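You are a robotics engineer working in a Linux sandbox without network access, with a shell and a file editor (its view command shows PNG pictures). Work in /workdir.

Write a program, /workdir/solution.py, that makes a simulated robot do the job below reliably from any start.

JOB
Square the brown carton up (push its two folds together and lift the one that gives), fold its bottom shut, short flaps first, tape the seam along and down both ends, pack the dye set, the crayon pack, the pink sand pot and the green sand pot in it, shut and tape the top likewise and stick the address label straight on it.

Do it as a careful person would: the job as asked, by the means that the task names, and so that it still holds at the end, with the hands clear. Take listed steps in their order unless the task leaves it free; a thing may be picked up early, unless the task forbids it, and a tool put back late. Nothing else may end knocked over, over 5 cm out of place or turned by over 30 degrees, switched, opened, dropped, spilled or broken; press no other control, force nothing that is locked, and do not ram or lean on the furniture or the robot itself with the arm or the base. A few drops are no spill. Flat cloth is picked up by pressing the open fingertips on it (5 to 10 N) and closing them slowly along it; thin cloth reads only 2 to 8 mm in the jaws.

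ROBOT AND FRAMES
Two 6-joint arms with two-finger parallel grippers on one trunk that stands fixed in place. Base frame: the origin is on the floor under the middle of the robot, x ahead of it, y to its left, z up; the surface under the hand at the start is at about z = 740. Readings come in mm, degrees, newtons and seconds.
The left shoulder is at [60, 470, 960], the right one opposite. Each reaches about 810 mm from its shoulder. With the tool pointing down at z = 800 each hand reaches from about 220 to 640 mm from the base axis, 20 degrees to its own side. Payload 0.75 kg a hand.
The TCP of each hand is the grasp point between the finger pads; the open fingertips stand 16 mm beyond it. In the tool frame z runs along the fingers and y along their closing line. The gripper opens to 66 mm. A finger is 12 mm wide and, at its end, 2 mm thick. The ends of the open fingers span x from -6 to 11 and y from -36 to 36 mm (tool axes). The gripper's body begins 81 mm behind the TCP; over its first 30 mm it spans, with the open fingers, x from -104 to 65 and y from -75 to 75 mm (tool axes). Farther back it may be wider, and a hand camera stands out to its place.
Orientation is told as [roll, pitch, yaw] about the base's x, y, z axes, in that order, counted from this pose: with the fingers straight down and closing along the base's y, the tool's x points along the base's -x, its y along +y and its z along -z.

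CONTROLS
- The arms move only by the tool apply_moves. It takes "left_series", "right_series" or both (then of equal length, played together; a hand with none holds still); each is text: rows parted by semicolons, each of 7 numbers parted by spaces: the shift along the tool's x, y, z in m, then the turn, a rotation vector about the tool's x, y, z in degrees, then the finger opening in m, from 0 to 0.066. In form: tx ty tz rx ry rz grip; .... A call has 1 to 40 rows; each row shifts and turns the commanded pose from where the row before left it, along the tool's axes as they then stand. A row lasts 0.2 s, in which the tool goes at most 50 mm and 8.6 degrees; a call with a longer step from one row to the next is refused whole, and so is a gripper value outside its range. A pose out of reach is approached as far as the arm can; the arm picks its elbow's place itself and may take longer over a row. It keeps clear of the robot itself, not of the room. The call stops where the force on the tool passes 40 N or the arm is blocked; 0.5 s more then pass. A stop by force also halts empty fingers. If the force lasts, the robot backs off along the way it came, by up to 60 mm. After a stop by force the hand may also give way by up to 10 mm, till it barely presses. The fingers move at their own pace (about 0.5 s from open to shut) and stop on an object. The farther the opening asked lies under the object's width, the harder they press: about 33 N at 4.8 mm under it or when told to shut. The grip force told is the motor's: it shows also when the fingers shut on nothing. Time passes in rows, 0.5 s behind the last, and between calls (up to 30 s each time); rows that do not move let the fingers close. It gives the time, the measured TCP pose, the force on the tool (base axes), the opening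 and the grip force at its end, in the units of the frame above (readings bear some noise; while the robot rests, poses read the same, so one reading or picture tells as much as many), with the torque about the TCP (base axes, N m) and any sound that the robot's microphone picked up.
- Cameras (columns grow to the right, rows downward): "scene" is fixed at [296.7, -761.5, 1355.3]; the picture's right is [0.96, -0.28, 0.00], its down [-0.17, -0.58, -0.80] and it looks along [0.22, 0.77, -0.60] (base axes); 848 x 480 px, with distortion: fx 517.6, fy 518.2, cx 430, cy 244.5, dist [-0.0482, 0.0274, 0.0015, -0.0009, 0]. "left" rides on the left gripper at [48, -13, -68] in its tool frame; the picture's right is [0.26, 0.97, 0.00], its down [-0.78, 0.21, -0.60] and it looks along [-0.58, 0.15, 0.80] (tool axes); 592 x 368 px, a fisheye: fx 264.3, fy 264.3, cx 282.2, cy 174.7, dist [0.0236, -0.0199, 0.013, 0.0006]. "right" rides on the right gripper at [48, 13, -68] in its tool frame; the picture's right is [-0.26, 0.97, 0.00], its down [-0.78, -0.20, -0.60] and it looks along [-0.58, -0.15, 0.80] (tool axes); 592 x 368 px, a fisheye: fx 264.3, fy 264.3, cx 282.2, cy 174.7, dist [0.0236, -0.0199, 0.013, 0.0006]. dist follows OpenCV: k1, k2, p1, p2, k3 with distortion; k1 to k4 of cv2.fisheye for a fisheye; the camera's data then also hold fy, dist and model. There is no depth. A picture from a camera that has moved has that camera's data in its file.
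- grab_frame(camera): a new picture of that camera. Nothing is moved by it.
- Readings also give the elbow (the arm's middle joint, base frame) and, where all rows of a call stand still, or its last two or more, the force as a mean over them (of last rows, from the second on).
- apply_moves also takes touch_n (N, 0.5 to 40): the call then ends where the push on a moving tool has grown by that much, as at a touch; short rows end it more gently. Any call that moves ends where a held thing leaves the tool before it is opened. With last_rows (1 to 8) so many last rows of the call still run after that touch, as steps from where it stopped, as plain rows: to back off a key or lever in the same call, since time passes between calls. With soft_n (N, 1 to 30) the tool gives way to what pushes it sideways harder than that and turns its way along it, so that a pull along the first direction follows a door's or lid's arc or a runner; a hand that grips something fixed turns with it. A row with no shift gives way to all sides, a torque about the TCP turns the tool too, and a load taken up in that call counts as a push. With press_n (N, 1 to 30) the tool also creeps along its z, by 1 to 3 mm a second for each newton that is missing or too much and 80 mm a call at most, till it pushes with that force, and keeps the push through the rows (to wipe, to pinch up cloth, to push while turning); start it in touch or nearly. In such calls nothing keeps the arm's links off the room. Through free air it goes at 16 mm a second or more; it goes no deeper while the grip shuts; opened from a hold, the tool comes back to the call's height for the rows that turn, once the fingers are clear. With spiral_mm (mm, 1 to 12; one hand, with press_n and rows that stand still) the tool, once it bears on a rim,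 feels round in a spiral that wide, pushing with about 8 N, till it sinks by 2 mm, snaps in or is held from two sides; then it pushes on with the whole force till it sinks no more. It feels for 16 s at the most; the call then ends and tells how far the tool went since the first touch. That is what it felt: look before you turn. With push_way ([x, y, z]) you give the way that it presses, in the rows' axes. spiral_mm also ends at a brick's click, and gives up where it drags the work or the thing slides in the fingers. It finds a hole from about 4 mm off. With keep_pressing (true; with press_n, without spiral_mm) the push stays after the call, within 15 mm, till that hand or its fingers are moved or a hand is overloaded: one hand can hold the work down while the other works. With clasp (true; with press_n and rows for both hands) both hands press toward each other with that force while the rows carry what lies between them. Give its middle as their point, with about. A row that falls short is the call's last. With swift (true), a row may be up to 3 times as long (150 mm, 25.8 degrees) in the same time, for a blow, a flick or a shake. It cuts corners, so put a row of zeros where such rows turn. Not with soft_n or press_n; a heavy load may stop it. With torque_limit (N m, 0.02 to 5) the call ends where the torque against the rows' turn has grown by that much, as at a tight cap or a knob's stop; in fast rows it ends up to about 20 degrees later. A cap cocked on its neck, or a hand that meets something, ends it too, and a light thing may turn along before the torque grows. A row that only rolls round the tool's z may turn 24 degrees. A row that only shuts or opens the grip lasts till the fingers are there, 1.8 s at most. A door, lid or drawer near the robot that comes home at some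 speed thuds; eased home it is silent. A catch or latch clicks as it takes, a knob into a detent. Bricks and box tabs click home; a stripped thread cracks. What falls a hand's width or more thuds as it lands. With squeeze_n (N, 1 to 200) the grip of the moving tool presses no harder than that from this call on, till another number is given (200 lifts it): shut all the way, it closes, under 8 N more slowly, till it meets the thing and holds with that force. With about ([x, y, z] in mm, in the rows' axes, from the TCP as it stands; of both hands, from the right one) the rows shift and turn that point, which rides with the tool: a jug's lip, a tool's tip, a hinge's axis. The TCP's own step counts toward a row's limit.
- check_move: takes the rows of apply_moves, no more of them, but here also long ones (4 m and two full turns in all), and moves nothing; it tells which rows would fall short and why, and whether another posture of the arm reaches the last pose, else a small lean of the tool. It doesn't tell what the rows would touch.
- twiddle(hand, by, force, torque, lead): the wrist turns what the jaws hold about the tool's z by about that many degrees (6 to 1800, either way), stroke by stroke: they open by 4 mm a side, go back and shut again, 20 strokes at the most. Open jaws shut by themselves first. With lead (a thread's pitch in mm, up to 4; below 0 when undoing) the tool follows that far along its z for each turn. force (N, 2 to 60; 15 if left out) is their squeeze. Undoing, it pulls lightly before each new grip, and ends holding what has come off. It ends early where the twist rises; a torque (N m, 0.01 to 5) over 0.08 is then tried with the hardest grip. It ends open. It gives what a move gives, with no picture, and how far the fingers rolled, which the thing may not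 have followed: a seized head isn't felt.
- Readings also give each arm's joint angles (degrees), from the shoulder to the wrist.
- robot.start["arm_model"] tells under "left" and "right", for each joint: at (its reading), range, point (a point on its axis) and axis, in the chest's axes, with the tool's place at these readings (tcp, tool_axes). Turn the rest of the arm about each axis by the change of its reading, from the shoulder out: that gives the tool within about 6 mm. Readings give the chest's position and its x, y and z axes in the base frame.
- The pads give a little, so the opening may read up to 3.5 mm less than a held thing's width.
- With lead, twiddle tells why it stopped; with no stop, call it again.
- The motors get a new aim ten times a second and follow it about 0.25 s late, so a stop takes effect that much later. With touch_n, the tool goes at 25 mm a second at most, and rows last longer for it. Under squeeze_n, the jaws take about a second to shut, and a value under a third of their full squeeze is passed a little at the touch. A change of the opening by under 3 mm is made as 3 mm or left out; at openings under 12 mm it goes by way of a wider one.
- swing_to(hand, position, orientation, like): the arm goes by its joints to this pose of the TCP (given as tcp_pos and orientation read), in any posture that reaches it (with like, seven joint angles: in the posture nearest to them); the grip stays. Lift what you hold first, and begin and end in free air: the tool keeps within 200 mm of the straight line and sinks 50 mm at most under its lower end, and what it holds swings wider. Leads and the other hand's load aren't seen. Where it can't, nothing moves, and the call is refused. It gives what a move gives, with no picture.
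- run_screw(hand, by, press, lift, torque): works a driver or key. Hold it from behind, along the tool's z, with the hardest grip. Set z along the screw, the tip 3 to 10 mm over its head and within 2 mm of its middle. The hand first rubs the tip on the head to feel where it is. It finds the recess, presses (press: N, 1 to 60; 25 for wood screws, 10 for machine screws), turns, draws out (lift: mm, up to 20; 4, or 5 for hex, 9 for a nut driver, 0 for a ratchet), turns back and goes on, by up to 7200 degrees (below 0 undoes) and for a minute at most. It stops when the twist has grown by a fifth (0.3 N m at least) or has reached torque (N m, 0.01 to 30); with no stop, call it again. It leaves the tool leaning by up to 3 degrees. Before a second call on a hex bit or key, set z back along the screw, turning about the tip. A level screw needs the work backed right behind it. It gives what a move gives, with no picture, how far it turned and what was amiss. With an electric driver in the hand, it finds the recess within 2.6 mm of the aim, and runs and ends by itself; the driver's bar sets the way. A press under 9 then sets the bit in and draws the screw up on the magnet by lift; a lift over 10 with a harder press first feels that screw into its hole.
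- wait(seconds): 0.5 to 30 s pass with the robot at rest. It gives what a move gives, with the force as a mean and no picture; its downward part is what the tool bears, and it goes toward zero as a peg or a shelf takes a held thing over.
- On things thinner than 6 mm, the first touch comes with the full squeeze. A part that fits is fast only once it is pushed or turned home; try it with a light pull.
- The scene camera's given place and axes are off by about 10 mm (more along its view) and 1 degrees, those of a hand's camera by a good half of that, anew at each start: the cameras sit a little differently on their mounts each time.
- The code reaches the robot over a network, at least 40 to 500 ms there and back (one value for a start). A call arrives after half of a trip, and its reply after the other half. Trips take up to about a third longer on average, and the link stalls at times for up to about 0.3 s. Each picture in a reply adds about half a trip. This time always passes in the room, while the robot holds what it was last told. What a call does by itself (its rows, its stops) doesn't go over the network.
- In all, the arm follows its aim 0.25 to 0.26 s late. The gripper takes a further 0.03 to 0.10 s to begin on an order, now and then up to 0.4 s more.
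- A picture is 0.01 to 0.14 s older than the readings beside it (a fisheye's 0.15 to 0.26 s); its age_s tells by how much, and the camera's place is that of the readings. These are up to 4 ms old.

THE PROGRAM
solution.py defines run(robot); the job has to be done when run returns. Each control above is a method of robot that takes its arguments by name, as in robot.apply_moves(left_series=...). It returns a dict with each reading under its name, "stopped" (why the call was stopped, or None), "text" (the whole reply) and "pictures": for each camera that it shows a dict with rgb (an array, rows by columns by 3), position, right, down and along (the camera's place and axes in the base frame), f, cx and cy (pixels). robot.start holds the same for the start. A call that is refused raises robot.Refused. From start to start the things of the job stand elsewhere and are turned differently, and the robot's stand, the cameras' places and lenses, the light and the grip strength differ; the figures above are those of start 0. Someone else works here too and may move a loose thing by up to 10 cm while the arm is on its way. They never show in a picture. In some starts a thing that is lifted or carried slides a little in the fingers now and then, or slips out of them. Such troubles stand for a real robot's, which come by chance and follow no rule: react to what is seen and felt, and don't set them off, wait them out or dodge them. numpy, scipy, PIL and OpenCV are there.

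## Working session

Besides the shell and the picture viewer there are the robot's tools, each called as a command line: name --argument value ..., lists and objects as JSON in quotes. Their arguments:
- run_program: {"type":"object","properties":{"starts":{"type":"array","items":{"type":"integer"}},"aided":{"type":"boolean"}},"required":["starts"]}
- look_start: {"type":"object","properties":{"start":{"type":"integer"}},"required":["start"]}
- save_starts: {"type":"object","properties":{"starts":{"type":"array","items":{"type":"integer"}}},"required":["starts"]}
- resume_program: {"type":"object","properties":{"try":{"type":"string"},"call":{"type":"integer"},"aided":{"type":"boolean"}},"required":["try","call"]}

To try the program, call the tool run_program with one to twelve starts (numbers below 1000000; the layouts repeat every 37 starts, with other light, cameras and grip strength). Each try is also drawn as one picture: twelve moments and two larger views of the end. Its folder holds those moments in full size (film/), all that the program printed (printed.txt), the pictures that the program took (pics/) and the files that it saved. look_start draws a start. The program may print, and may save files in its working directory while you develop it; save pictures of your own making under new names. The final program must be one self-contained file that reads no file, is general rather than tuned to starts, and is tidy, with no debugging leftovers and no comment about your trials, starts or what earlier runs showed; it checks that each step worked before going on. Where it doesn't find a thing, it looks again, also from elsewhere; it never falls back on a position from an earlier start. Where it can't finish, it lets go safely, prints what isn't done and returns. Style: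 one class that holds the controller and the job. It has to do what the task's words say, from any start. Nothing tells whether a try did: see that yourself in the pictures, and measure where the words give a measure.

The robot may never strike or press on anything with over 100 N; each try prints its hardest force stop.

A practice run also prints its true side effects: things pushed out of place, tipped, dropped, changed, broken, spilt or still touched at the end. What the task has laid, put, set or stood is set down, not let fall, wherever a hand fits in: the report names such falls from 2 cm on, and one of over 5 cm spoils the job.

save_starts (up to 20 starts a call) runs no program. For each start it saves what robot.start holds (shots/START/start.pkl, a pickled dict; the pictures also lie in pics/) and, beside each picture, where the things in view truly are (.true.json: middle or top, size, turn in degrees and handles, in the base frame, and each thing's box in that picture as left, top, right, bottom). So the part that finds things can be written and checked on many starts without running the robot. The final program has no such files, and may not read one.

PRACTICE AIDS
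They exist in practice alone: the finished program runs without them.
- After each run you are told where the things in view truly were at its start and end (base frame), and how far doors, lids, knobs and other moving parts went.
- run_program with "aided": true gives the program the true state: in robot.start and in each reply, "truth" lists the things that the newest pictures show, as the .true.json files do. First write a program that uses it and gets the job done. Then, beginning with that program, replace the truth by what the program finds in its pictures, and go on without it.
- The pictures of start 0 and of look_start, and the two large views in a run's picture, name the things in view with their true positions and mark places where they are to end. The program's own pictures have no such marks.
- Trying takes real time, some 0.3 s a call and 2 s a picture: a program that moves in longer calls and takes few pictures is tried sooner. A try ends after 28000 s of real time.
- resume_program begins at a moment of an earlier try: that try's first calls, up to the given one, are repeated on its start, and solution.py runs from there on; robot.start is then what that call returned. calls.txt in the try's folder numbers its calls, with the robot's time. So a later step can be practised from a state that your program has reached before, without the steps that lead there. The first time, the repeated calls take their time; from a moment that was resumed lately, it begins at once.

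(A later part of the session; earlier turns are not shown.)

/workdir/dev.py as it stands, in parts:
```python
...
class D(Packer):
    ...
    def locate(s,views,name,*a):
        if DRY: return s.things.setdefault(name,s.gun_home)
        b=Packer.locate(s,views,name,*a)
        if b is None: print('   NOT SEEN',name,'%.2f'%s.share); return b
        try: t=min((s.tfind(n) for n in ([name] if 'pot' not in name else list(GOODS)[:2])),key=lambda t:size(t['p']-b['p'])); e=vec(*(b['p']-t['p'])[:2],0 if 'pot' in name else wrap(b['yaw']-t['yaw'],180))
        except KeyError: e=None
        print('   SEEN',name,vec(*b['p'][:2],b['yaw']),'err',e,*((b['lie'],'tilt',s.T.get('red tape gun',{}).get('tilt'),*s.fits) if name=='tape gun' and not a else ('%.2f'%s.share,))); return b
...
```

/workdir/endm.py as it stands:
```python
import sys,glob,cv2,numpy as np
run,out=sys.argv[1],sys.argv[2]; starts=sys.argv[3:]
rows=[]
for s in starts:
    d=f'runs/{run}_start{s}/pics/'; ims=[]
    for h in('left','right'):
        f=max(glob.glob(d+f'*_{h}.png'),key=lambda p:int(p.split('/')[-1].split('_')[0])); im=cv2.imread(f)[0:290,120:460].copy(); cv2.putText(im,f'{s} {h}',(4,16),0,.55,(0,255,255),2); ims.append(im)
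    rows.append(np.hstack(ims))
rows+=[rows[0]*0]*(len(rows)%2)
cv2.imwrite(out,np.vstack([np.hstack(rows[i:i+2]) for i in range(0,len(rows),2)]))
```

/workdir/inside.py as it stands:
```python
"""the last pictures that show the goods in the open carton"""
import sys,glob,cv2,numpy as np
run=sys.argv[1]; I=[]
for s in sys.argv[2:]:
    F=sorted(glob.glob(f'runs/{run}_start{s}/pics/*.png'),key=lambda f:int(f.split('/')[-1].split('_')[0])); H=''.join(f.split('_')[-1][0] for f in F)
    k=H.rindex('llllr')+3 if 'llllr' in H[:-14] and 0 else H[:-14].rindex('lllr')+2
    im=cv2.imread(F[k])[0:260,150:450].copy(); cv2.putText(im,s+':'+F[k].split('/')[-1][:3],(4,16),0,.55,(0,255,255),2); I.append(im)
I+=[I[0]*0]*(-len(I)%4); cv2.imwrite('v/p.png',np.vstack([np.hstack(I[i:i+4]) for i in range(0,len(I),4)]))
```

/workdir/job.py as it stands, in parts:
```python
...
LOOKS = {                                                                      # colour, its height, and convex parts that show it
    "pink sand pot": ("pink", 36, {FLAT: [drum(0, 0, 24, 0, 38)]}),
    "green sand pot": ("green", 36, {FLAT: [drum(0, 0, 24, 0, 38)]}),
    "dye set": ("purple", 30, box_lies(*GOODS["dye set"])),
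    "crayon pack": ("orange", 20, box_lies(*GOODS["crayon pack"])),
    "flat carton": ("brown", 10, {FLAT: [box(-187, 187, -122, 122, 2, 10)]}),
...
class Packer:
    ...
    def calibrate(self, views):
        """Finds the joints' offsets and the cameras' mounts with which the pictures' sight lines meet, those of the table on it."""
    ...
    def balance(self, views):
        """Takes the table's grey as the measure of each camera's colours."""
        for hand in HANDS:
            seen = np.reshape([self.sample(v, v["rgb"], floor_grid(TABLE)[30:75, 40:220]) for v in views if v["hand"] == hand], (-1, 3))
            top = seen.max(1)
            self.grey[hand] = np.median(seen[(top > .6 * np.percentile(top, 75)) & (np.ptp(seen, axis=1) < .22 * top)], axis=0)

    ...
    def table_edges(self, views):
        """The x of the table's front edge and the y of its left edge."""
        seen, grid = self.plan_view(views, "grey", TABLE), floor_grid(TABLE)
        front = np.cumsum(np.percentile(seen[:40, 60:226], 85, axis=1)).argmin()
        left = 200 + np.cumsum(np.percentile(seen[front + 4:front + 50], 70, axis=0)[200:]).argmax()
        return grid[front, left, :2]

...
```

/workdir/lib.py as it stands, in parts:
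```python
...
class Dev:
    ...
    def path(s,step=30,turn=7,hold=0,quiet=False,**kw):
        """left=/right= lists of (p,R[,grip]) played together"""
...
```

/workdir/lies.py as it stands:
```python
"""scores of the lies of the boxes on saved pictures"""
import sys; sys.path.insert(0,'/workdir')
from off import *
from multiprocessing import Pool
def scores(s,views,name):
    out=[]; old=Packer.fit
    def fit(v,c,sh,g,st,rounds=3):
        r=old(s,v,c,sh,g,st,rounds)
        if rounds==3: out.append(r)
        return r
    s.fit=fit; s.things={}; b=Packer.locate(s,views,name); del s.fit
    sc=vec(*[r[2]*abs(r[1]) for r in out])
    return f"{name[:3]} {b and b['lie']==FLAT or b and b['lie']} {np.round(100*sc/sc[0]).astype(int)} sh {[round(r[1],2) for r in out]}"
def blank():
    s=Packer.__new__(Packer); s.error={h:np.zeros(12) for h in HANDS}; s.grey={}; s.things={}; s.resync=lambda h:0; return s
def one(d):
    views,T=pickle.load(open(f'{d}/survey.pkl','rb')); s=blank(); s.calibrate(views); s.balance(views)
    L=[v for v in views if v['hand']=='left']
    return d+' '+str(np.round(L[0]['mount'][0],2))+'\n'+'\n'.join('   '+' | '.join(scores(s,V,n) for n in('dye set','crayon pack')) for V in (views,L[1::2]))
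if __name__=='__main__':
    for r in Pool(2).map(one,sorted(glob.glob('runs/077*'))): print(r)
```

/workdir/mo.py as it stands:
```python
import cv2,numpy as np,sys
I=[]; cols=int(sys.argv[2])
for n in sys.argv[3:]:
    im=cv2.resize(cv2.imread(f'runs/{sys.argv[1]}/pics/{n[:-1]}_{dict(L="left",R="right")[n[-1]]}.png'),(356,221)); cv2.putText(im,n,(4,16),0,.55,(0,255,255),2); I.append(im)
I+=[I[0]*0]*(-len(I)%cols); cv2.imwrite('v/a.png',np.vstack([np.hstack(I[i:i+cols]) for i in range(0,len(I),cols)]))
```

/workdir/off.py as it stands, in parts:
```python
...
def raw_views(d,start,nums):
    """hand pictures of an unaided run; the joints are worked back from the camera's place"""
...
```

```bash
cd /workdir && export OMP_NUM_THREADS=1 && cp solution.py final_108.py && python3 endm.py 108 v/e1.png 407 411 412 414 420 423 && python3 endm.py 108 v/e2.png 429 432 433 440 448 && python3 inside.py 108 407 411 412 414 420 423 429 432 433 440 448; cat src/h_tape.py
```

```text
    # ------------------------------------------------------------------ the tape

    def over_gun(self, gun, lift=140, back=75, tilt=5, grip=66):
        along = heading(gun["yaw"])
        return goal(gun["p"] - (42 + back) * along - 17 * np.cross(Z, along) + (8 + lift) * Z, lean(along, tilt), grip)

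    def slide_gun(self, gun):
        """Slides the fallen tape gun by its handle to its place, turns it and tips it toward its plate, as far as one grip allows."""
        roll, pitch, _ = gun["lie"]
        yaw = self.gun_home["yaw"] + pitch * roll / 90
        tip, edge = (80, 61) if roll == 180 else (-.6 * roll, -.3 * roll)

        def route(count, aside, u, tilt, side):
            handle = turn(gun["yaw"] * Z) @ lain(vec(u, -17, 0), *gun["lie"])
            handle[2], R = max(handle[2] - 21, 8), lean(heading(gun["yaw"]), tilt, side)
            place = self.gun_home["p"] + aside * np.sign(tip) * heading(yaw + 90)
            path = [goal(gun["p"] + handle + lift * Z, R, 60) for lift in (80, 0)]
            for shift, swing in ((.2, 0), (.4, 0), (.6, .05), (.8, .2), (1, .4), (1, .6), (1, .8), (1, 1)):
                T = turn(swing * wrap(yaw - gun["yaw"]) * Z)
                path.append(goal(gun["p"] + shift * (place - gun["p"]) + T @ handle + 4 * Z, T @ R, 0))
            pivot, upright = place - edge * heading(yaw + 90), path[-1]
            for T in [turn(t * tip * heading(yaw)) for t in (.3, .6, 1) if tip]:
                path.append(goal(pivot + T @ (upright["p"] - pivot), T @ upright["R"], 0))
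            last = path[:count][-1]
            return path[:count] + [goal(last["p"] - 60 * last["R"][:, 2] + 10 * Z, last["R"], 66)]

        def worth(how):
            path, (_, aside, u, tilt, _) = route(*how), how
            ease = self.ease("right", obstacles, *path)
            return ease + 12 * len(path) * (ease > -8) - abs(tilt - 10) / 10 - (aside + u) / 10

        obstacles = self.others() + [self.outline(0, 950, 8)]
        how = max(product((4, 6, 7, 8, 10, 13), (70, 140), (-118, -72), (28, 10, -8, -25, -40), (1, -1)), key=worth)
        self.check(worth(how) > -20, "the hand doesn't get at the fallen tape gun")
        above, down, *path, away = route(*how)
        self.fly(right=above, over=max(above["p"][2], 1000))
        self.go("right", down, step=18)
        self.ease_off("right")
        self.go("right", goal(grip=0), hold=1)
        self.check(self.holds("right"), "the fallen tape gun isn't in the fingers")
        self.go("right", *path, step=12, spin=4, hold=1)
        self.go("right", goal(grip=66), hold=3)
        self.go("right", away, step=15)

    def recover_gun(self):
        """Unless the tape gun is known to lie handily on its plate, searches for it and lays it so."""
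        for _ in range(9):
            gun = self.things.get("tape gun") or self.search("right", "tape gun")
            home = self.gun_home or gun
            if gun["lie"] == FLAT and size(gun["p"] - home["p"]) < 150 and abs(wrap(gun["yaw"] - home["yaw"])) < 42:
                return
            del self.things["tape gun"]
            if not self.attempt(lambda: self.slide_gun(gun)):
                self.let_go()
        raise RuntimeError("the tape gun can't be picked up again")

    def find_gun(self):
        for _ in range(5):
            self.recover_gun()
            if self.hover("right", "tape gun", self.over_gun, 900):
                return self.things["tape gun"]
        raise RuntimeError("the tape gun doesn't keep its place")

    def take_gun(self):
        """Takes the tape gun by its handle and lifts it a little, so that the butt comes to rest against the hand."""
        gun = self.find_gun()
        self.gun_home, above = self.gun_home or gun, self.over_gun(gun, 70, 0, 28, 46)
        del self.things["tape gun"]
        self.fly(right=above, bend=1 if self.solve("right", above["p"], above["R"], bend=-1) is None else -1)
        self.go("right", self.over_gun(gun, 0, 0, 28, 46), step=18)
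        self.ease_off("right")
        self.go("right", goal(grip=0), hold=1)
        self.check_gun()
        self.lever["right"] = GUN_AXES @ ROLLER
        self.go("right", goal(self.want("right") + 30 * Z, push=3 * Z),
                goal(self.want("right") + 65 * Z, lean(heading(gun["yaw"]), 37)), step=12)
        self.check_gun()

    def check_gun(self):
        self.check(18 < self.opening("right") < 24.5, "the tape gun doesn't sit in the fingers")

    def sight_gun(self):
        """Measures with the left hand's camera where the roller sits in the right hand's grip."""
        self.check_gun()
        p, R = self.pose("right")
        roller, share, _ = self.fit([self.look("left")], "tape", lambda *roller: [
            p + (part + roller) @ (R @ GUN_AXES).T for part in TAPE], ROLLER, (0, 2, 2))
        self.check(share > .3 and all(abs(roller - ROLLER) < (1, 16, 32)), "the tape gun has slid in the fingers")
        self.lever["right"] = GUN_AXES @ roller

    def put_gun(self):
        """Carries the tape gun back the way it came and lays it where it belongs, drawing it backward in case it droops."""
        G = turn(self.gun_home["yaw"] * Z)
        R, back = G @ GUN_AXES.T, -G[:, 0]
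        p = self.gun_home["p"] + G @ vec(-42, -17, 11)
        if "right" in self.unsure:
            self.take_aim("right")
        while self.trail:
            self.fly(right=self.trail.pop(), bend=-1, step=25, spin=5)
            self.check(self.holds("right"), "the tape gun has slipped out")
        self.fly(right=goal(p + 70 * Z - 20 * back, R, push=3 * Z), bend=0, step=25, spin=5)
        self.go("right", goal(p + 40 * Z - 8 * back), step=15)
        self.set_down("right", p)
        self.check(self.holds("right"), "the tape gun has slipped out")
        self.things["tape gun"] = self.gun_home

    def leave_gun(self):
        """Puts the tape gun down if the hand still has it, and takes the hand up."""
        for _ in range(2):
            if self.holds("right") and self.attempt(self.put_gun):
                break
        self.go("right", goal(grip=46, push=O), hold=1)
        self.lever["right"], self.trail = O, []
        self.fly(right=self.raised("right", self.state["right"], 900), bend=0)

    def restore_gun(self):
        """Sees to it that the tape gun lies as it lay."""
        for _ in range(4):
            gun = self.find_gun()
            if size(gun["p"] - self.gun_home["p"]) < 25 and abs(wrap(gun["yaw"] - self.gun_home["yaw"])) < 15:
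                return
            self.persist(self.take_gun, 3)
            self.leave_gun()
        raise RuntimeError("the tape gun isn't back in its place")

    def gun_at(self, u, z, pitch, push=O, v=0):
        """A waypoint with the roller's axis level over the seam's line and the gun pitched down from a."""
        along, side = cos(pitch) * self.a - sin(pitch) * Z, np.cross(self.a, Z)
        skew = np.degrees((GUN_AXES.T @ self.lever["right"] - ROLLER)[2] / ROLLER[0])
        R = np.column_stack([along, np.cross(side, along), side]) @ turn(np.clip(skew, -4, 7) * Y) @ GUN_AXES.T
        return goal(self.spot(u, v, z) - R @ self.lever["right"], R, push=push + 2 * Z)

    def dab(self, u, z, pitch, way):
        """Presses the roller on harder and harder till the tape is heard to take. Gives how far in it was aimed."""
        self.heard = ""
        for depth in range(0, 28, 3):
            self.go("right", self.gun_at(u + depth * way @ self.a, z + depth * way[2], pitch, min(depth, 4) * way), step=4)
            if "rip" in self.heard:
                break
        self.check("rip" in self.heard, "the tape doesn't take")
        return depth

    def top_pitch(self, u, rim):
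        """The gun's pitch on the top: clear of the left hand, but with the wrist well bent."""
        for pitch in range(104 if u > 50 else 116, 90, -2):
            q = self.solve("right", *map(self.gun_at(u, rim + 12, pitch).get, "pR"), bend=1)
            if q is not None and q[4] > 24 and -110 < q[3] < 0:
                break
        return pitch

    def tape_half(self, rim):
        """Tapes the right end wall and the seam from there past its middle, while the left hand holds the carton."""
        at, pitch = self.gun_at, self.top_pitch(99, rim)
        flat = turn((self.yaw + 180) * Z) @ GUN_AXES.T
        for pose in (goal(self.spot(200, 15, TABLE + 100) - flat @ self.lever["right"], flat, push=3 * Z), at(195, rim + 52, 153)):
            self.fly(right=pose, bend=-1, step=25, spin=5, hold=2)
            self.trail.append(pose)
            self.check_gun()
        self.sight_gun()
        self.move(goal(push=3 * self.a - 16 * Z), [at(170, rim - 26, 158), at(141, rim - 30, 158)], step=14)
        self.check_gun()
        self.check(self.lack("right") < 16, "the tape gun doesn't get beside the end wall")
        self.settle("right")
        self.dab(131, rim - 30, 158, -self.a)
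        self.move(goal(push=-16 * Z), [at(150, rim - 25, 158), at(152, rim + 30, 150)], step=12)
        self.fly(right=at(130, rim + 42, pitch), spin=5)
        self.check_gun()
        self.go("right", at(99, rim + 36, pitch), at(99, rim + 22, pitch), step=8)
        self.settle("right")
        height = rim + 14 - self.dab(99, rim + 14, pitch, -Z)
        for u in (68, 40, 12, -18):
            self.heard, pitch = "", self.top_pitch(u, rim)
            self.go("right", at(u, height, pitch, -4 * Z, 3), step=6)
            for _ in range(3):
                if "rip" not in self.heard:
                    height -= 2
                    self.go("right", *[at(u + back, height, pitch, -4 * Z, 3) for back in (35, 0)], step=6)
            self.check("rip" in self.heard, "the tape doesn't run")
        self.heard = ""
        self.go("right", at(-16, rim + 45, pitch), step=10)
        self.fly(right=at(-6, rim + 52, 154), bend=-1, spin=5)
        self.fly(right=at(205, rim + 70, 154), bend=-1, spin=5, hold=2)
        self.check("snap" in self.heard, "the tape isn't cut")

    def spin_carton(self, rim):
        """Turns the carton clockwise (or a little back) and onto its station, in strokes with opposite corners between the fingers."""
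        def both(yaw, side, off, z, push=0, shift=O):
            out = heading(yaw + side * 45)
            corner = LONG * heading(yaw) + side * WIDE * heading(yaw + 90) + (off - 25) * out
            tips = {k: self.middle + shift + k * corner + z * Z for k in (-1, 1)}
            return [goal(p, turn(np.interp(p[0], (232, 265), (0, 18)) * out) @ lean(-k * out, 13), 66, -push * k * out)
                    for k, p in tips.items()]

        path = []
        while not path or self.yaw > SEAM + 2:
            top, side = max((wrap(self.yaw + 35 * k + 120, 180) - 120, k) for k in (-1, 1))
            first, shift = top - 35 * side, self.station - self.middle
            last = first - min(self.yaw - SEAM, top + 141)
            if not path:
                self.fly(*both(first, side, 25, rim + 35), over=rim + 35)
            path = [both(yaw - 35 * side, side, 30, rim + 35) for yaw in (-100, -70, -45) if path and yaw < top]
            path += [both(first, side, 20, rim + 25), both(first, side, 18, rim - 28), both(first, side, 0, rim - 28, 4)]
            self.move(*zip(*path), step=14, spin=4)
            self.check(max(self.pose(h)[0][2] for h in HANDS) < rim - 12, "the carton's corners aren't between the fingers")
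            path = [both(first + t * (last - first), side, 0, rim - 28, 4, min(2 * t, 1) * shift) for t in np.arange(1, 7) / 6]
            path += [both(last, side, 18, rim - 28, 0, shift), both(last, side, 22, rim + 30, 0, shift)]
            try:
                self.move(*zip(*path), step=14, spin=4)
            finally:
                self.set_carton(self.station, self.yaw + bearing(self.want("right") - self.want("left")) - top)

    def lay_strip(self, side):
        """Sets the carton right on its station, holds it shut and tapes its right half."""
        rim = RIM[side]
        self.find_carton(side, 15)
        for leeway in (1, 1.2, 1.5):
            if abs(self.yaw - SEAM - 3) > 6 * leeway or size(self.middle - self.station - 4 * X) > 16 * leeway:
                self.spin_carton(rim)
                self.find_carton(side, 15)
        self.check(abs(self.yaw - SEAM) < 15, "the carton doesn't turn")
        self.hold_shut(rim)
        self.take_gun()
        self.tape_half(rim)
        self.leave_gun()
        self.go("left", goal(self.want("left") + 60 * Z, push=O), step=15)

    def tape(self, side):
        """Tapes the seam and both ends in two overlapping strips; for the second, the carton's other end counts as its right one."""
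        for about in (0, 180):
            self.set_carton(self.middle, self.yaw + about)
            self.persist(lambda: self.lay_strip(side), 8, self.recover_gun)
            self.recover_gun()
```

View /workdir/v/e1.png

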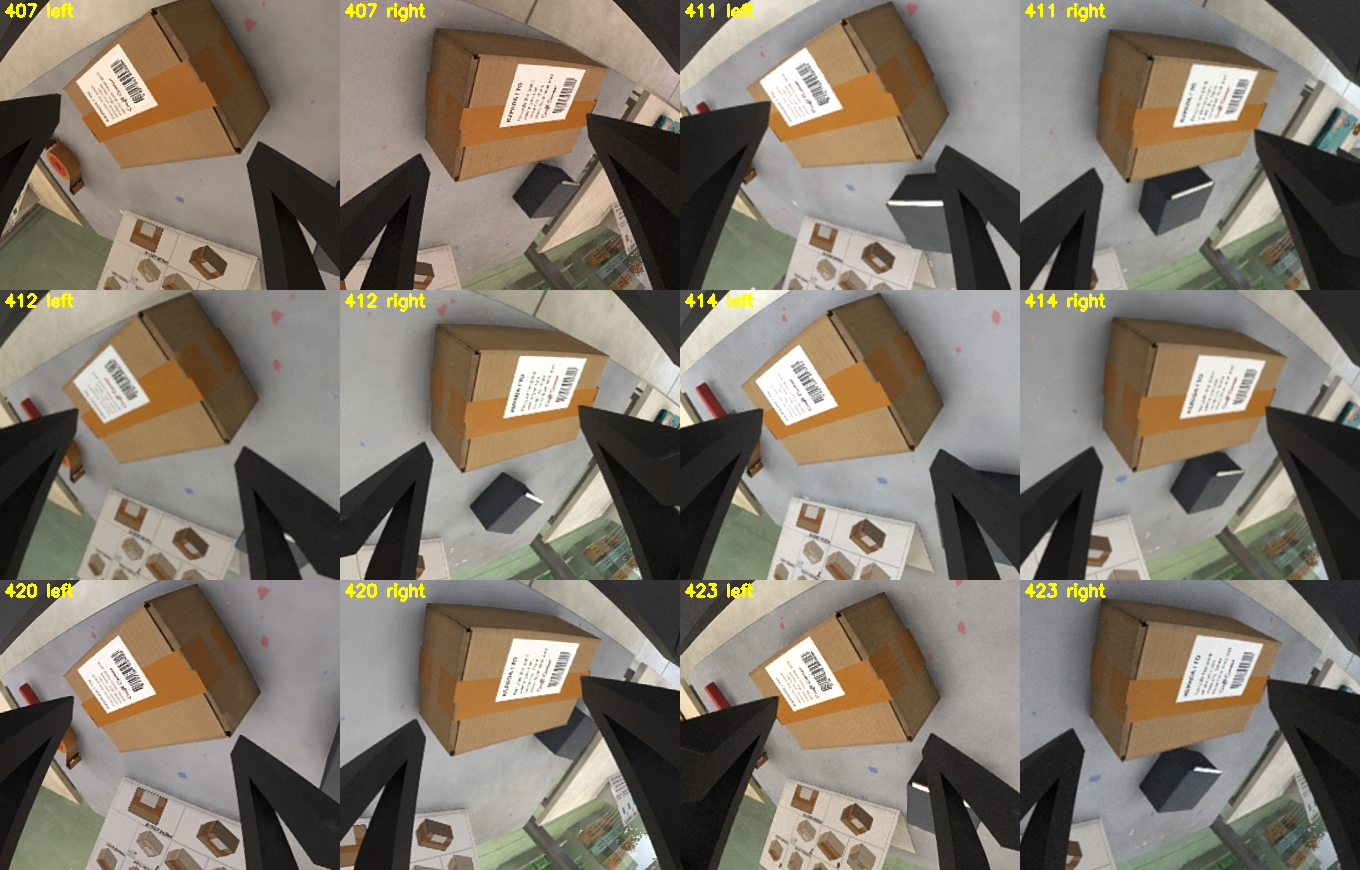

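View /workdir/v/e2.png

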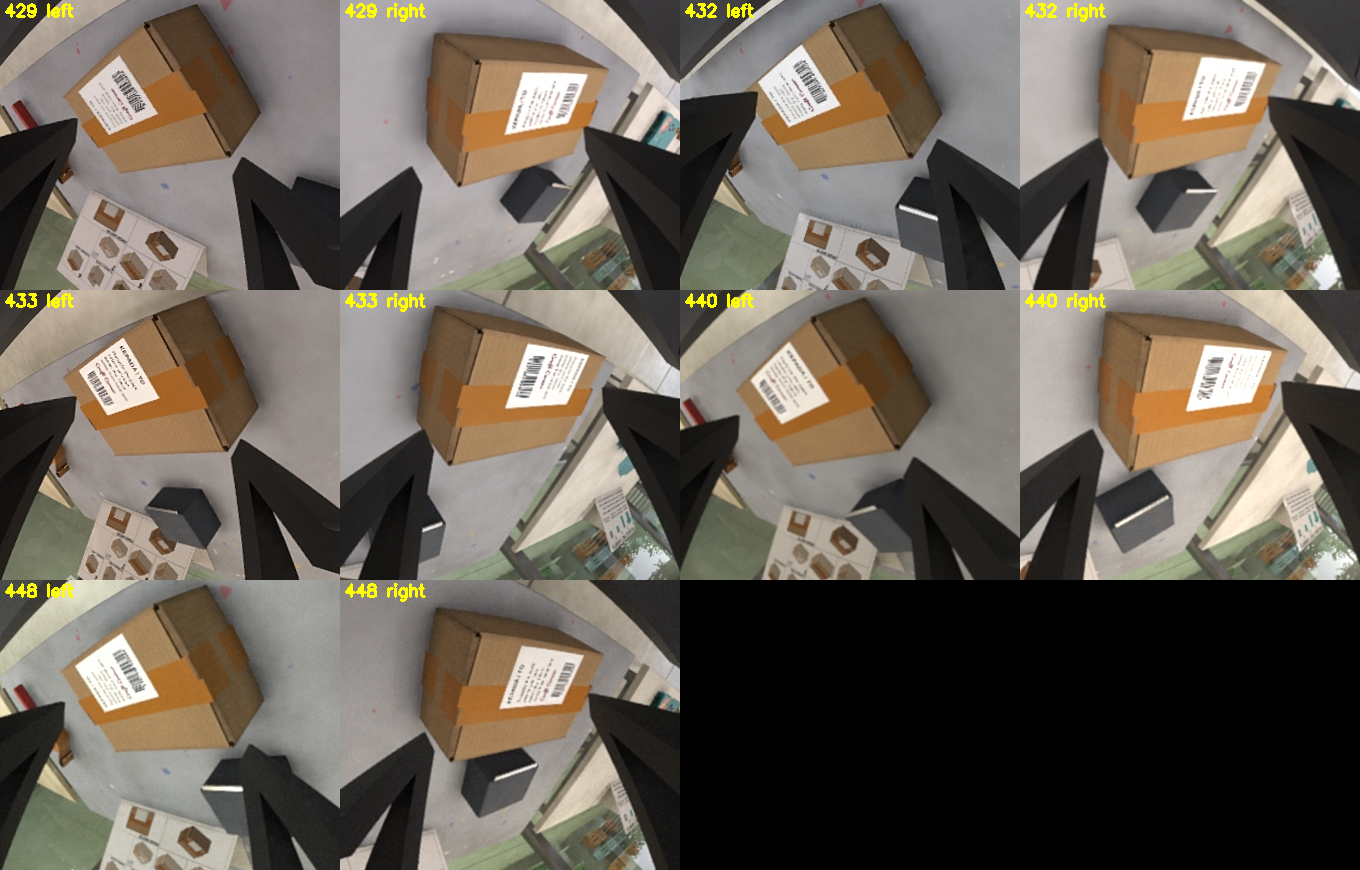

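View /workdir/v/p.png

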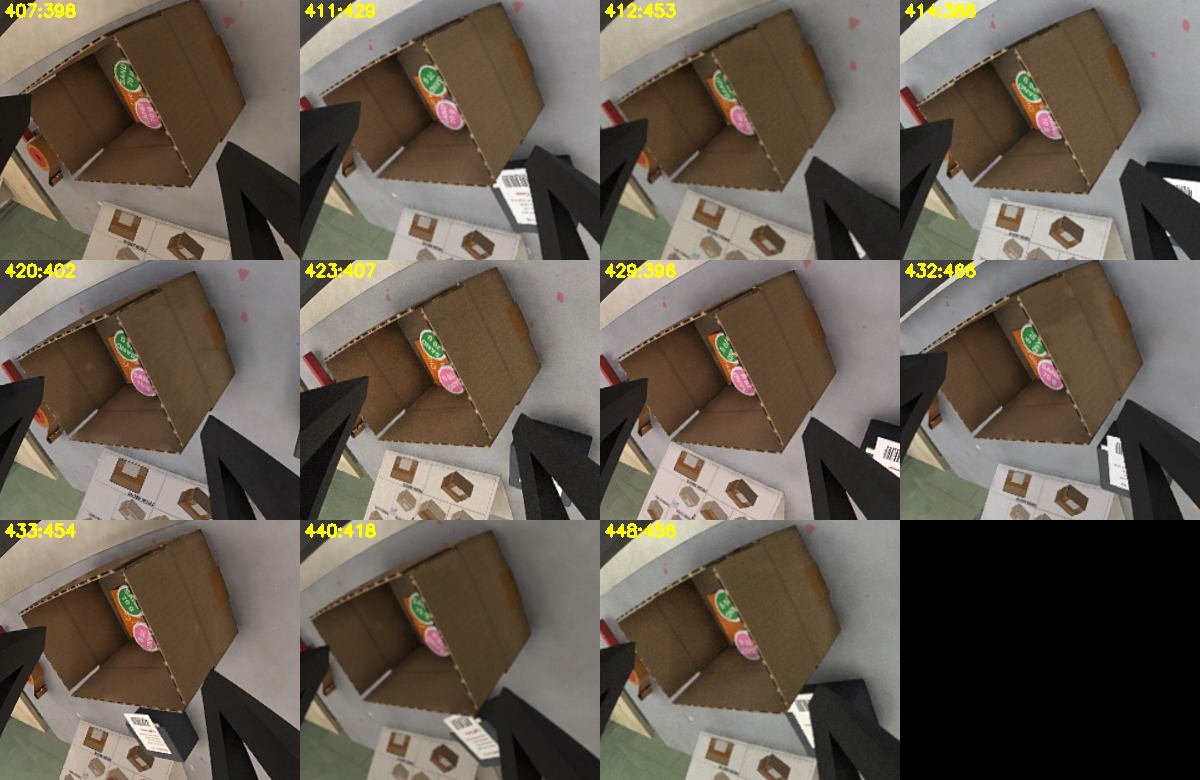

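View /workdir/runs/108_start418/film.png

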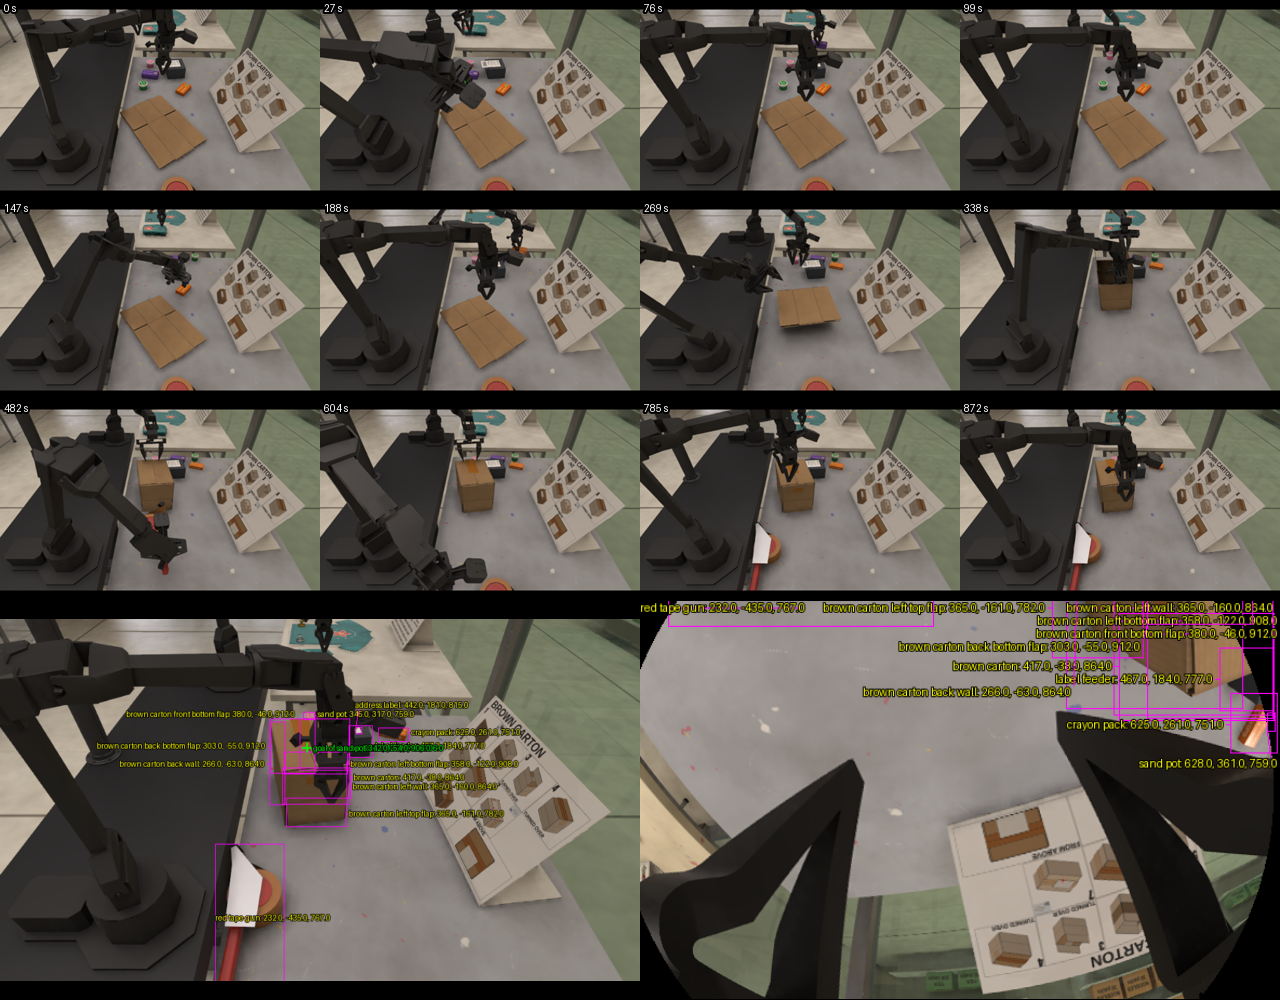

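```bash
cd /workdir && export OMP_NUM_THREADS=1; ls runs/108_start418/pics | grep png | sort -n | sed -n 44,110p | tr '\n' ' '; echo; awk 'NR>=290 && NR<=345' runs/108_start418/calls.txt | tr '\n' ';'; echo; ls -d runs/10[0-5]*; cat runs/100*/solution.py | head -60; sed -n 200,215p src/b_geom.py; cat dry.py | head -50
```

```text
291_left.png 292_right.png 302_left.png 303_right.png 311_right.png 318_left.png 336_right.png 339_right.png 342_right.png 345_right.png 353_right.png 356_right.png 359_right.png 362_right.png 370_right.png 373_right.png 376_right.png 379_right.png 386_right.png 389_right.png 392_right.png 395_right.png 403_right.png 406_right.png 409_right.png 412_right.png 419_right.png 422_right.png 426_right.png 429_right.png 436_right.png 439_right.png 442_right.png 445_right.png 452_right.png 456_right.png 459_right.png 462_right.png 469_right.png 472_right.png 475_right.png 478_right.png 
290 659.0 s apply_moves;291 659.2 s grab_frame;292 660.2 s apply_moves;293 663.0 s apply_moves;294 663.2 s grab_frame;295 664.2 s apply_moves;296 667.0 s apply_moves;297 667.2 s grab_frame;298 668.2 s apply_moves;299 670.5 s apply_moves;300 670.8 s grab_frame;301 674.4 s apply_moves;302 675.7 s apply_moves;303 676.7 s apply_moves;304 679.0 s apply_moves;305 680.2 s apply_moves;306 682.9 s apply_moves;307 683.1 s grab_frame;308 684.1 s apply_moves;309 686.9 s apply_moves;310 687.1 s grab_frame;311 688.1 s apply_moves;312 690.8 s apply_moves;313 691.0 s grab_frame;314 692.1 s apply_moves;315 694.5 s apply_moves;316 694.7 s grab_frame;317 697.6 s apply_moves;318 699.0 s apply_moves;319 700.0 s apply_moves;320 702.4 s apply_moves;321 703.5 s apply_moves;322 706.2 s apply_moves;323 706.4 s grab_frame;324 707.5 s apply_moves;325 710.2 s apply_moves;326 710.4 s grab_frame;327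 711.4 s apply_moves;328 714.1 s apply_moves;329 714.4 s grab_frame;330 715.4 s apply_moves;331 717.8 s apply_moves;332 718.0 s grab_frame;333 720.9 s apply_moves;334 722.3 s apply_moves;335 723.2 s apply_moves;336 725.6 s apply_moves;337 726.8 s apply_moves;338 729.5 s apply_moves;339 729.7 s grab_frame;340 730.8 s apply_moves;341 733.5 s apply_moves;342 733.7 s grab_frame;343 734.8 s apply_moves;344 737.5 s apply_moves;345 737.7 s grab_frame;
runs/100_start326
runs/101_start319
runs/102_start328
runs/102_start331
runs/102_start332
runs/102_start333
runs/102_start334
runs/102_start335
runs/102_start338
runs/102_start342
runs/102_start345
runs/102_start356
runs/102_start361
runs/102_start363
runs/104_start345
runs/105_start333
import sys; sys.path.insert(0,'/workdir')
from dev import *
def edge(r):
    s=D(r); s.error,s.grey,s.things,s.edges=pickle.load(open('/workdir/st/319.pkl','rb'))
    for h in HANDS: s.resync(h)
    label,s.flat=s.things['label'],s.things.pop('flat carton')
    s.things['feeder']=block(label['p']+26*heading(label['yaw']+90),label['yaw'],(120,118,74))
    s.choose_station(); s.set_carton(s.station-s.aside*heading(SEAM),SEAM); del s.things['dye set']
    s.pic('scene'); s.find_open()
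    for n in ('crayon pack','pink sand pot','green sand pot')[:1]: s.search('left',n)
    V=[s.look('left')]
    for n in ('pink sand pot','green sand pot'): s.search('left',n)
    s.pack('crayon pack'); s.pic('scene'); s.find_open()
def under(r):
    s=D(r); s.pic('scene'); s.take_stock(); s.make_room(); s.let_go(); s.pic('scene')
def run(robot): guard(edge if robot.start['time_s']>500 else under,robot)
GUN_LIES = FLAT, (-90, -20.5, 49), (-90, 48, 85), (90, -7, 45), (180, 0, 28)
LOOKS = {                                                                      # colour, its height, and convex parts that show it
    "pink sand pot": ("pink", 36, {FLAT: [drum(0, 0, 24, 0, 38)]}),
    "green sand pot": ("green", 36, {FLAT: [drum(0, 0, 24, 0, 38)]}),
    "dye set": ("purple", 30, box_lies(*GOODS["dye set"])),
    "crayon pack": ("orange", 20, box_lies(*GOODS["crayon pack"])),
    "flat carton": ("brown", 10, {FLAT: [box(-187, 187, -122, 122, 2, 10)]}),
    "tape gun": ("red or orange", 46, {lie: [lain(part, *lie) for part in (GUN_BACK if lie[0] == 180 else GUN)] for lie in GUN_LIES}),
    "label": ("white", 75, {FLAT: [box(-38, 38, -57, 57, 75, 75)]})}
DECK = block(vec(-125, 0, 0), 0, (600, 1400, 830))
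"""kinematic dry run of solution.py: python3 dry.py [start|state]"""
import sys,pickle,json,runpy,os
os.environ['DRY']='1'; sys.path.insert(0,'/workdir'); os.system('bash /workdir/build.sh')
from job import *
from lib import rpy,ori
class Mock:
    class Refused(Exception): pass
    def __init__(s,arg):
        s.arg=arg
        s.shot=pickle.load(open('/workdir/shots/9/start.pkl','rb'))
        if arg.isdigit():
            s.shot=pickle.load(open(f'/workdir/shots/{arg}/start.pkl','rb')); s.start=dict(s.shot); T=[]
            for c in ('scene','left','right'): T+=json.load(open(f'/workdir/shots/{arg}/pics/000_{c}.true.json'))['things']
            s.start['truth']=T
        else:
            import dev; d=dev.load_state((arg.split('/')[0],int(arg.split('/')[1])) if '/' in arg else arg); s.start=d.get('r') or d['reply']; s.start['truth']=list(d['T'].values())
        s.r=dict(s.start); s.r['stopped']=None; s.r.pop('truth'); s.r.pop('heard',None)
        s.P={h:(vec(*s.r[h+'_tcp_pos']),ori(s.r[h+'_orientation'])) for h in HANDS}
        if not arg.isdigit(): s.P=dict(d.get('cmd') or d['aim'])
        s.Q={h:np.delete(vec(*s.r[h+'_joint angles']),2) for h in HANDS}
    def apply_moves(s,**kw):
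        s.r=dict(s.r); n=0
        for h in HANDS:
            if h+'_series' in kw:
                p,R=s.P[h]; rows=kw[h+'_series'].split(';'); n=len(rows)
                for row in rows:
                    v=vec(*map(float,row.split())); p=p+R@v[:3]*1000; R=R@turn(v[3:6]); q=Packer.follow(None,h,p+TIP*R[:,2],R,s.Q[h])
                    if q is None: print('DRY: aim out of reach',h,p,file=sys.stderr)
                    else: s.Q[h]=q
                s.P[h]=(p,R); s.r[h+'_tcp_pos']=list(p); s.r[h+'_orientation']=list(rpy(R)); s.r[h+'_joint angles']=list(np.insert(s.Q[h],2,0))
        s.r['time_s']+=n*.2+.8; s.r['stopped']=None
        return s.r
    def swing_to(s,hand,position,orientation,like):
        s.P[hand]=(vec(*position),ori(orientation)); return s.apply_moves(**{hand+'_series':'0 0 0 0 0 0 0'})
    def wait(s,seconds): s.r['time_s']+=seconds; return s.r
    def grab_frame(s,camera): return {'pictures':{camera:s.shot['pictures'][camera]}}
if __name__!='__main__': raise_=None
else:
  os.makedirs('/tmp/dry',exist_ok=True); os.chdir('/tmp/dry')
  m=Mock(sys.argv[1] if len(sys.argv)>1 else '9'); t0=m.r['time_s']
  try: runpy.run_path("/workdir/solution.py")["run"](m)
  except RuntimeError as e:
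      import traceback; print("FAIL",e,[f"{x.name}:{x.lineno}" for x in traceback.extract_tb(e.__traceback__)][1:5])
  print('dry ok, time',m.r['time_s']-t0,file=sys.stderr)
  
```

save_starts --starts '[418]'

```text
shots/418: start.pkl, pics/000_scene.true.json, pics/000_right.true.json, pics/000_left.true.json
```

```bash
cd /workdir && export OMP_NUM_THREADS=1 && awk 'NR>=262 && NR<=292' runs/108_start418/calls.txt | tr '\n' ';'; echo; python3 mo.py 108_start418 3 318L 336R 339R 342R 345R 311R; cat > t418.py <<'EOF'
import sys; sys.path.insert(0,'/workdir')
from lies import *
d='108_start418'
V=raw_views(d,418,range(1,346))
S=[v for v in V if v['n']<=34]; print([v['n'] for v in S])
s=blank(); s.check=lambda g,t:g or print('FAIL',t); s.calibrate(S); s.balance(S); s.edges=s.table_edges(S)
for n in LOOKS: s.locate(S,n)
print(s.edges,s.things['tape gun']); home=s.things['tape gun']; T=dict(s.things)
print(s.locate([v for v in V if v['n']>=336],'tape gun'))
pickle.dump((s.error,s.grey,T,s.edges,s.things['tape gun']),open('st/418.pkl','wb'))
EOF
python3 t418.py; sed -n 120,200p dev.py
```

```text
262 595.6 s apply_moves;263 596.7 s apply_moves;264 599.2 s apply_moves;265 600.2 s apply_moves;266 603.9 s apply_moves;267 604.1 s grab_frame;268 609.3 s apply_moves;269 610.8 s apply_moves;270 612.1 s apply_moves;271 614.3 s apply_moves;272 621.8 s apply_moves;273 628.1 s apply_moves;274 628.4 s grab_frame;275 631.2 s apply_moves;276 632.3 s apply_moves;277 633.6 s apply_moves;278 634.6 s apply_moves;279 637.1 s apply_moves;280 639.1 s apply_moves;281 640.6 s apply_moves;282 641.5 s apply_moves;283 643.1 s apply_moves;284 644.4 s apply_moves;285 645.6 s apply_moves;286 646.5 s swing_to;287 647.4 s swing_to;288 655.1 s apply_moves;289 656.2 s apply_moves;290 659.0 s apply_moves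;291 659.2 s grab_frame;292 660.2 s apply_moves;
[6, 7, 9, 10, 13, 14, 17, 18, 20, 21, 24, 25, 27, 29, 32, 33]
[185. 400.] {'p': array([ 400. , -601.5,  740. ]), 'yaw': np.float64(8.0), 'dims': array([307., 125.,  58.]), 'lie': (0, 0, 29)}
{'p': array([ 236. , -446.5,  740. ]), 'yaw': np.float64(88.0), 'dims': array([307., 125.,  58.]), 'lie': (180, 0, 28)}
        if DRY: return s.things.setdefault(name,s.gun_home)
        b=Packer.locate(s,views,name,*a)
        if b is None: print('   NOT SEEN',name,'%.2f'%s.share); return b
        try: t=min((s.tfind(n) for n in ([name] if 'pot' not in name else list(GOODS)[:2])),key=lambda t:size(t['p']-b['p'])); e=vec(*(b['p']-t['p'])[:2],0 if 'pot' in name else wrap(b['yaw']-t['yaw'],180))
        except KeyError: e=None
        print('   SEEN',name,vec(*b['p'][:2],b['yaw']),'err',e,*((b['lie'],'tilt',s.T.get('red tape gun',{}).get('tilt'),*s.fits) if name=='tape gun' and not a else ('%.2f'%s.share,))); return b
    def look(s,h):
        if DRY: return None
        v=Packer.look(s,h)
        if s.verbose: pickle.dump((v,s.T,{k:x for k,x in s.__dict__.items() if k in('error','things','state','middle','yaw','lever','grey','edges')},s.where(),s.pose('right')),open(f"{s.n:03d}_{h}.pkl",'wb'))
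        return v
    def sight_gun(s):
        if DRY: s.lever['right']=GUN_AXES@(ROLLER+float(os.environ.get('JIT',0))*np.random.default_rng(s.n).choice([-13,23])*Z); return
        try: Packer.sight_gun(s)
        finally: print('   LEVER',GUN_AXES.T@s.lever['right'],'%.2f'%s.share,s.roller())
    def check_grip(s,h,n,t):
        if DRY: return
        s.check(s.holds(h),"not in the fingers")
        try: Packer.check_grip(s,h,n,t)
        finally: print('   GRIP',n,s.best,'%.2f'%s.share)
    def holds(s,h): return s.state[h]['grip']==0 if DRY else Packer.holds(s,h)
    def attempt(s,f):
        try: f()
        except RuntimeError as t:
            if DRY and 'room for' not in str(t) and 'no hand' not in str(t): raise
            s.trouble=str(t); print('TROUBLE',s.n,str(t)[:100],[f"{x.name}:{x.lineno}" for x in traceback.extract_tb(t.__traceback__) if x.name not in('attempt','<lambda>','move','go','fly','check','halt','persist')][-2:])
            if not DRY: s.pic('scene')
            return False
        return True
    def roller(s):
        if DRY or 'red tape gun' not in s.T or not s.lever['right'].any(): return ''
        G,R=s.gunpose(GUN_AXES); r=G+R@vec(141,-50,0); p,T=s.pose('right'); t=s.T['brown carton']; a=heading(s.yaw+wrap(t['yaw']-s.yaw,180))
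        d=r-(vec(*t['centre'])+s.T['brown carton back wall']['centre'])/2-49.75*Z
        return ' roller %.0f,%.0f,%.0f RO %.0f,%.0f,%.0f'%(d@a,d@np.cross(Z,a),d[2],*GUN_AXES.T@T.T@(r-p))
    def gunpose(s,Rtg):
        from scipy.optimize import least_squares
        t=s.T['red tape gun']; G=vec(*t['centre']); hd=vec(*t['handles'][0])-G; R0=s.pose('right')[1]@Rtg
        def f(x):
            R=turn(x)@R0; return np.r_[R@vec(-93.4,-17,0)-hd,np.degrees(np.arccos(np.clip(R[2,2],-1,1)))-t['tilt'],np.hypot(*R[:2,0])*wrap(bearing(R[:,0])-t['yaw'])]
        return G,turn(least_squares(f,np.zeros(3)+.01).x)@R0
def guard(f,robot):
    if DRY: return f(robot)
    try: f(robot)
    except Exception as e:
        print('FAIL',repr(e),[f"{x.name}:{x.lineno}" for x in traceback.extract_tb(e.__traceback__)][1:6]); robot.grab_frame(camera='scene')
    pickle.dump(STATES,open('states.pkl','wb'))
```

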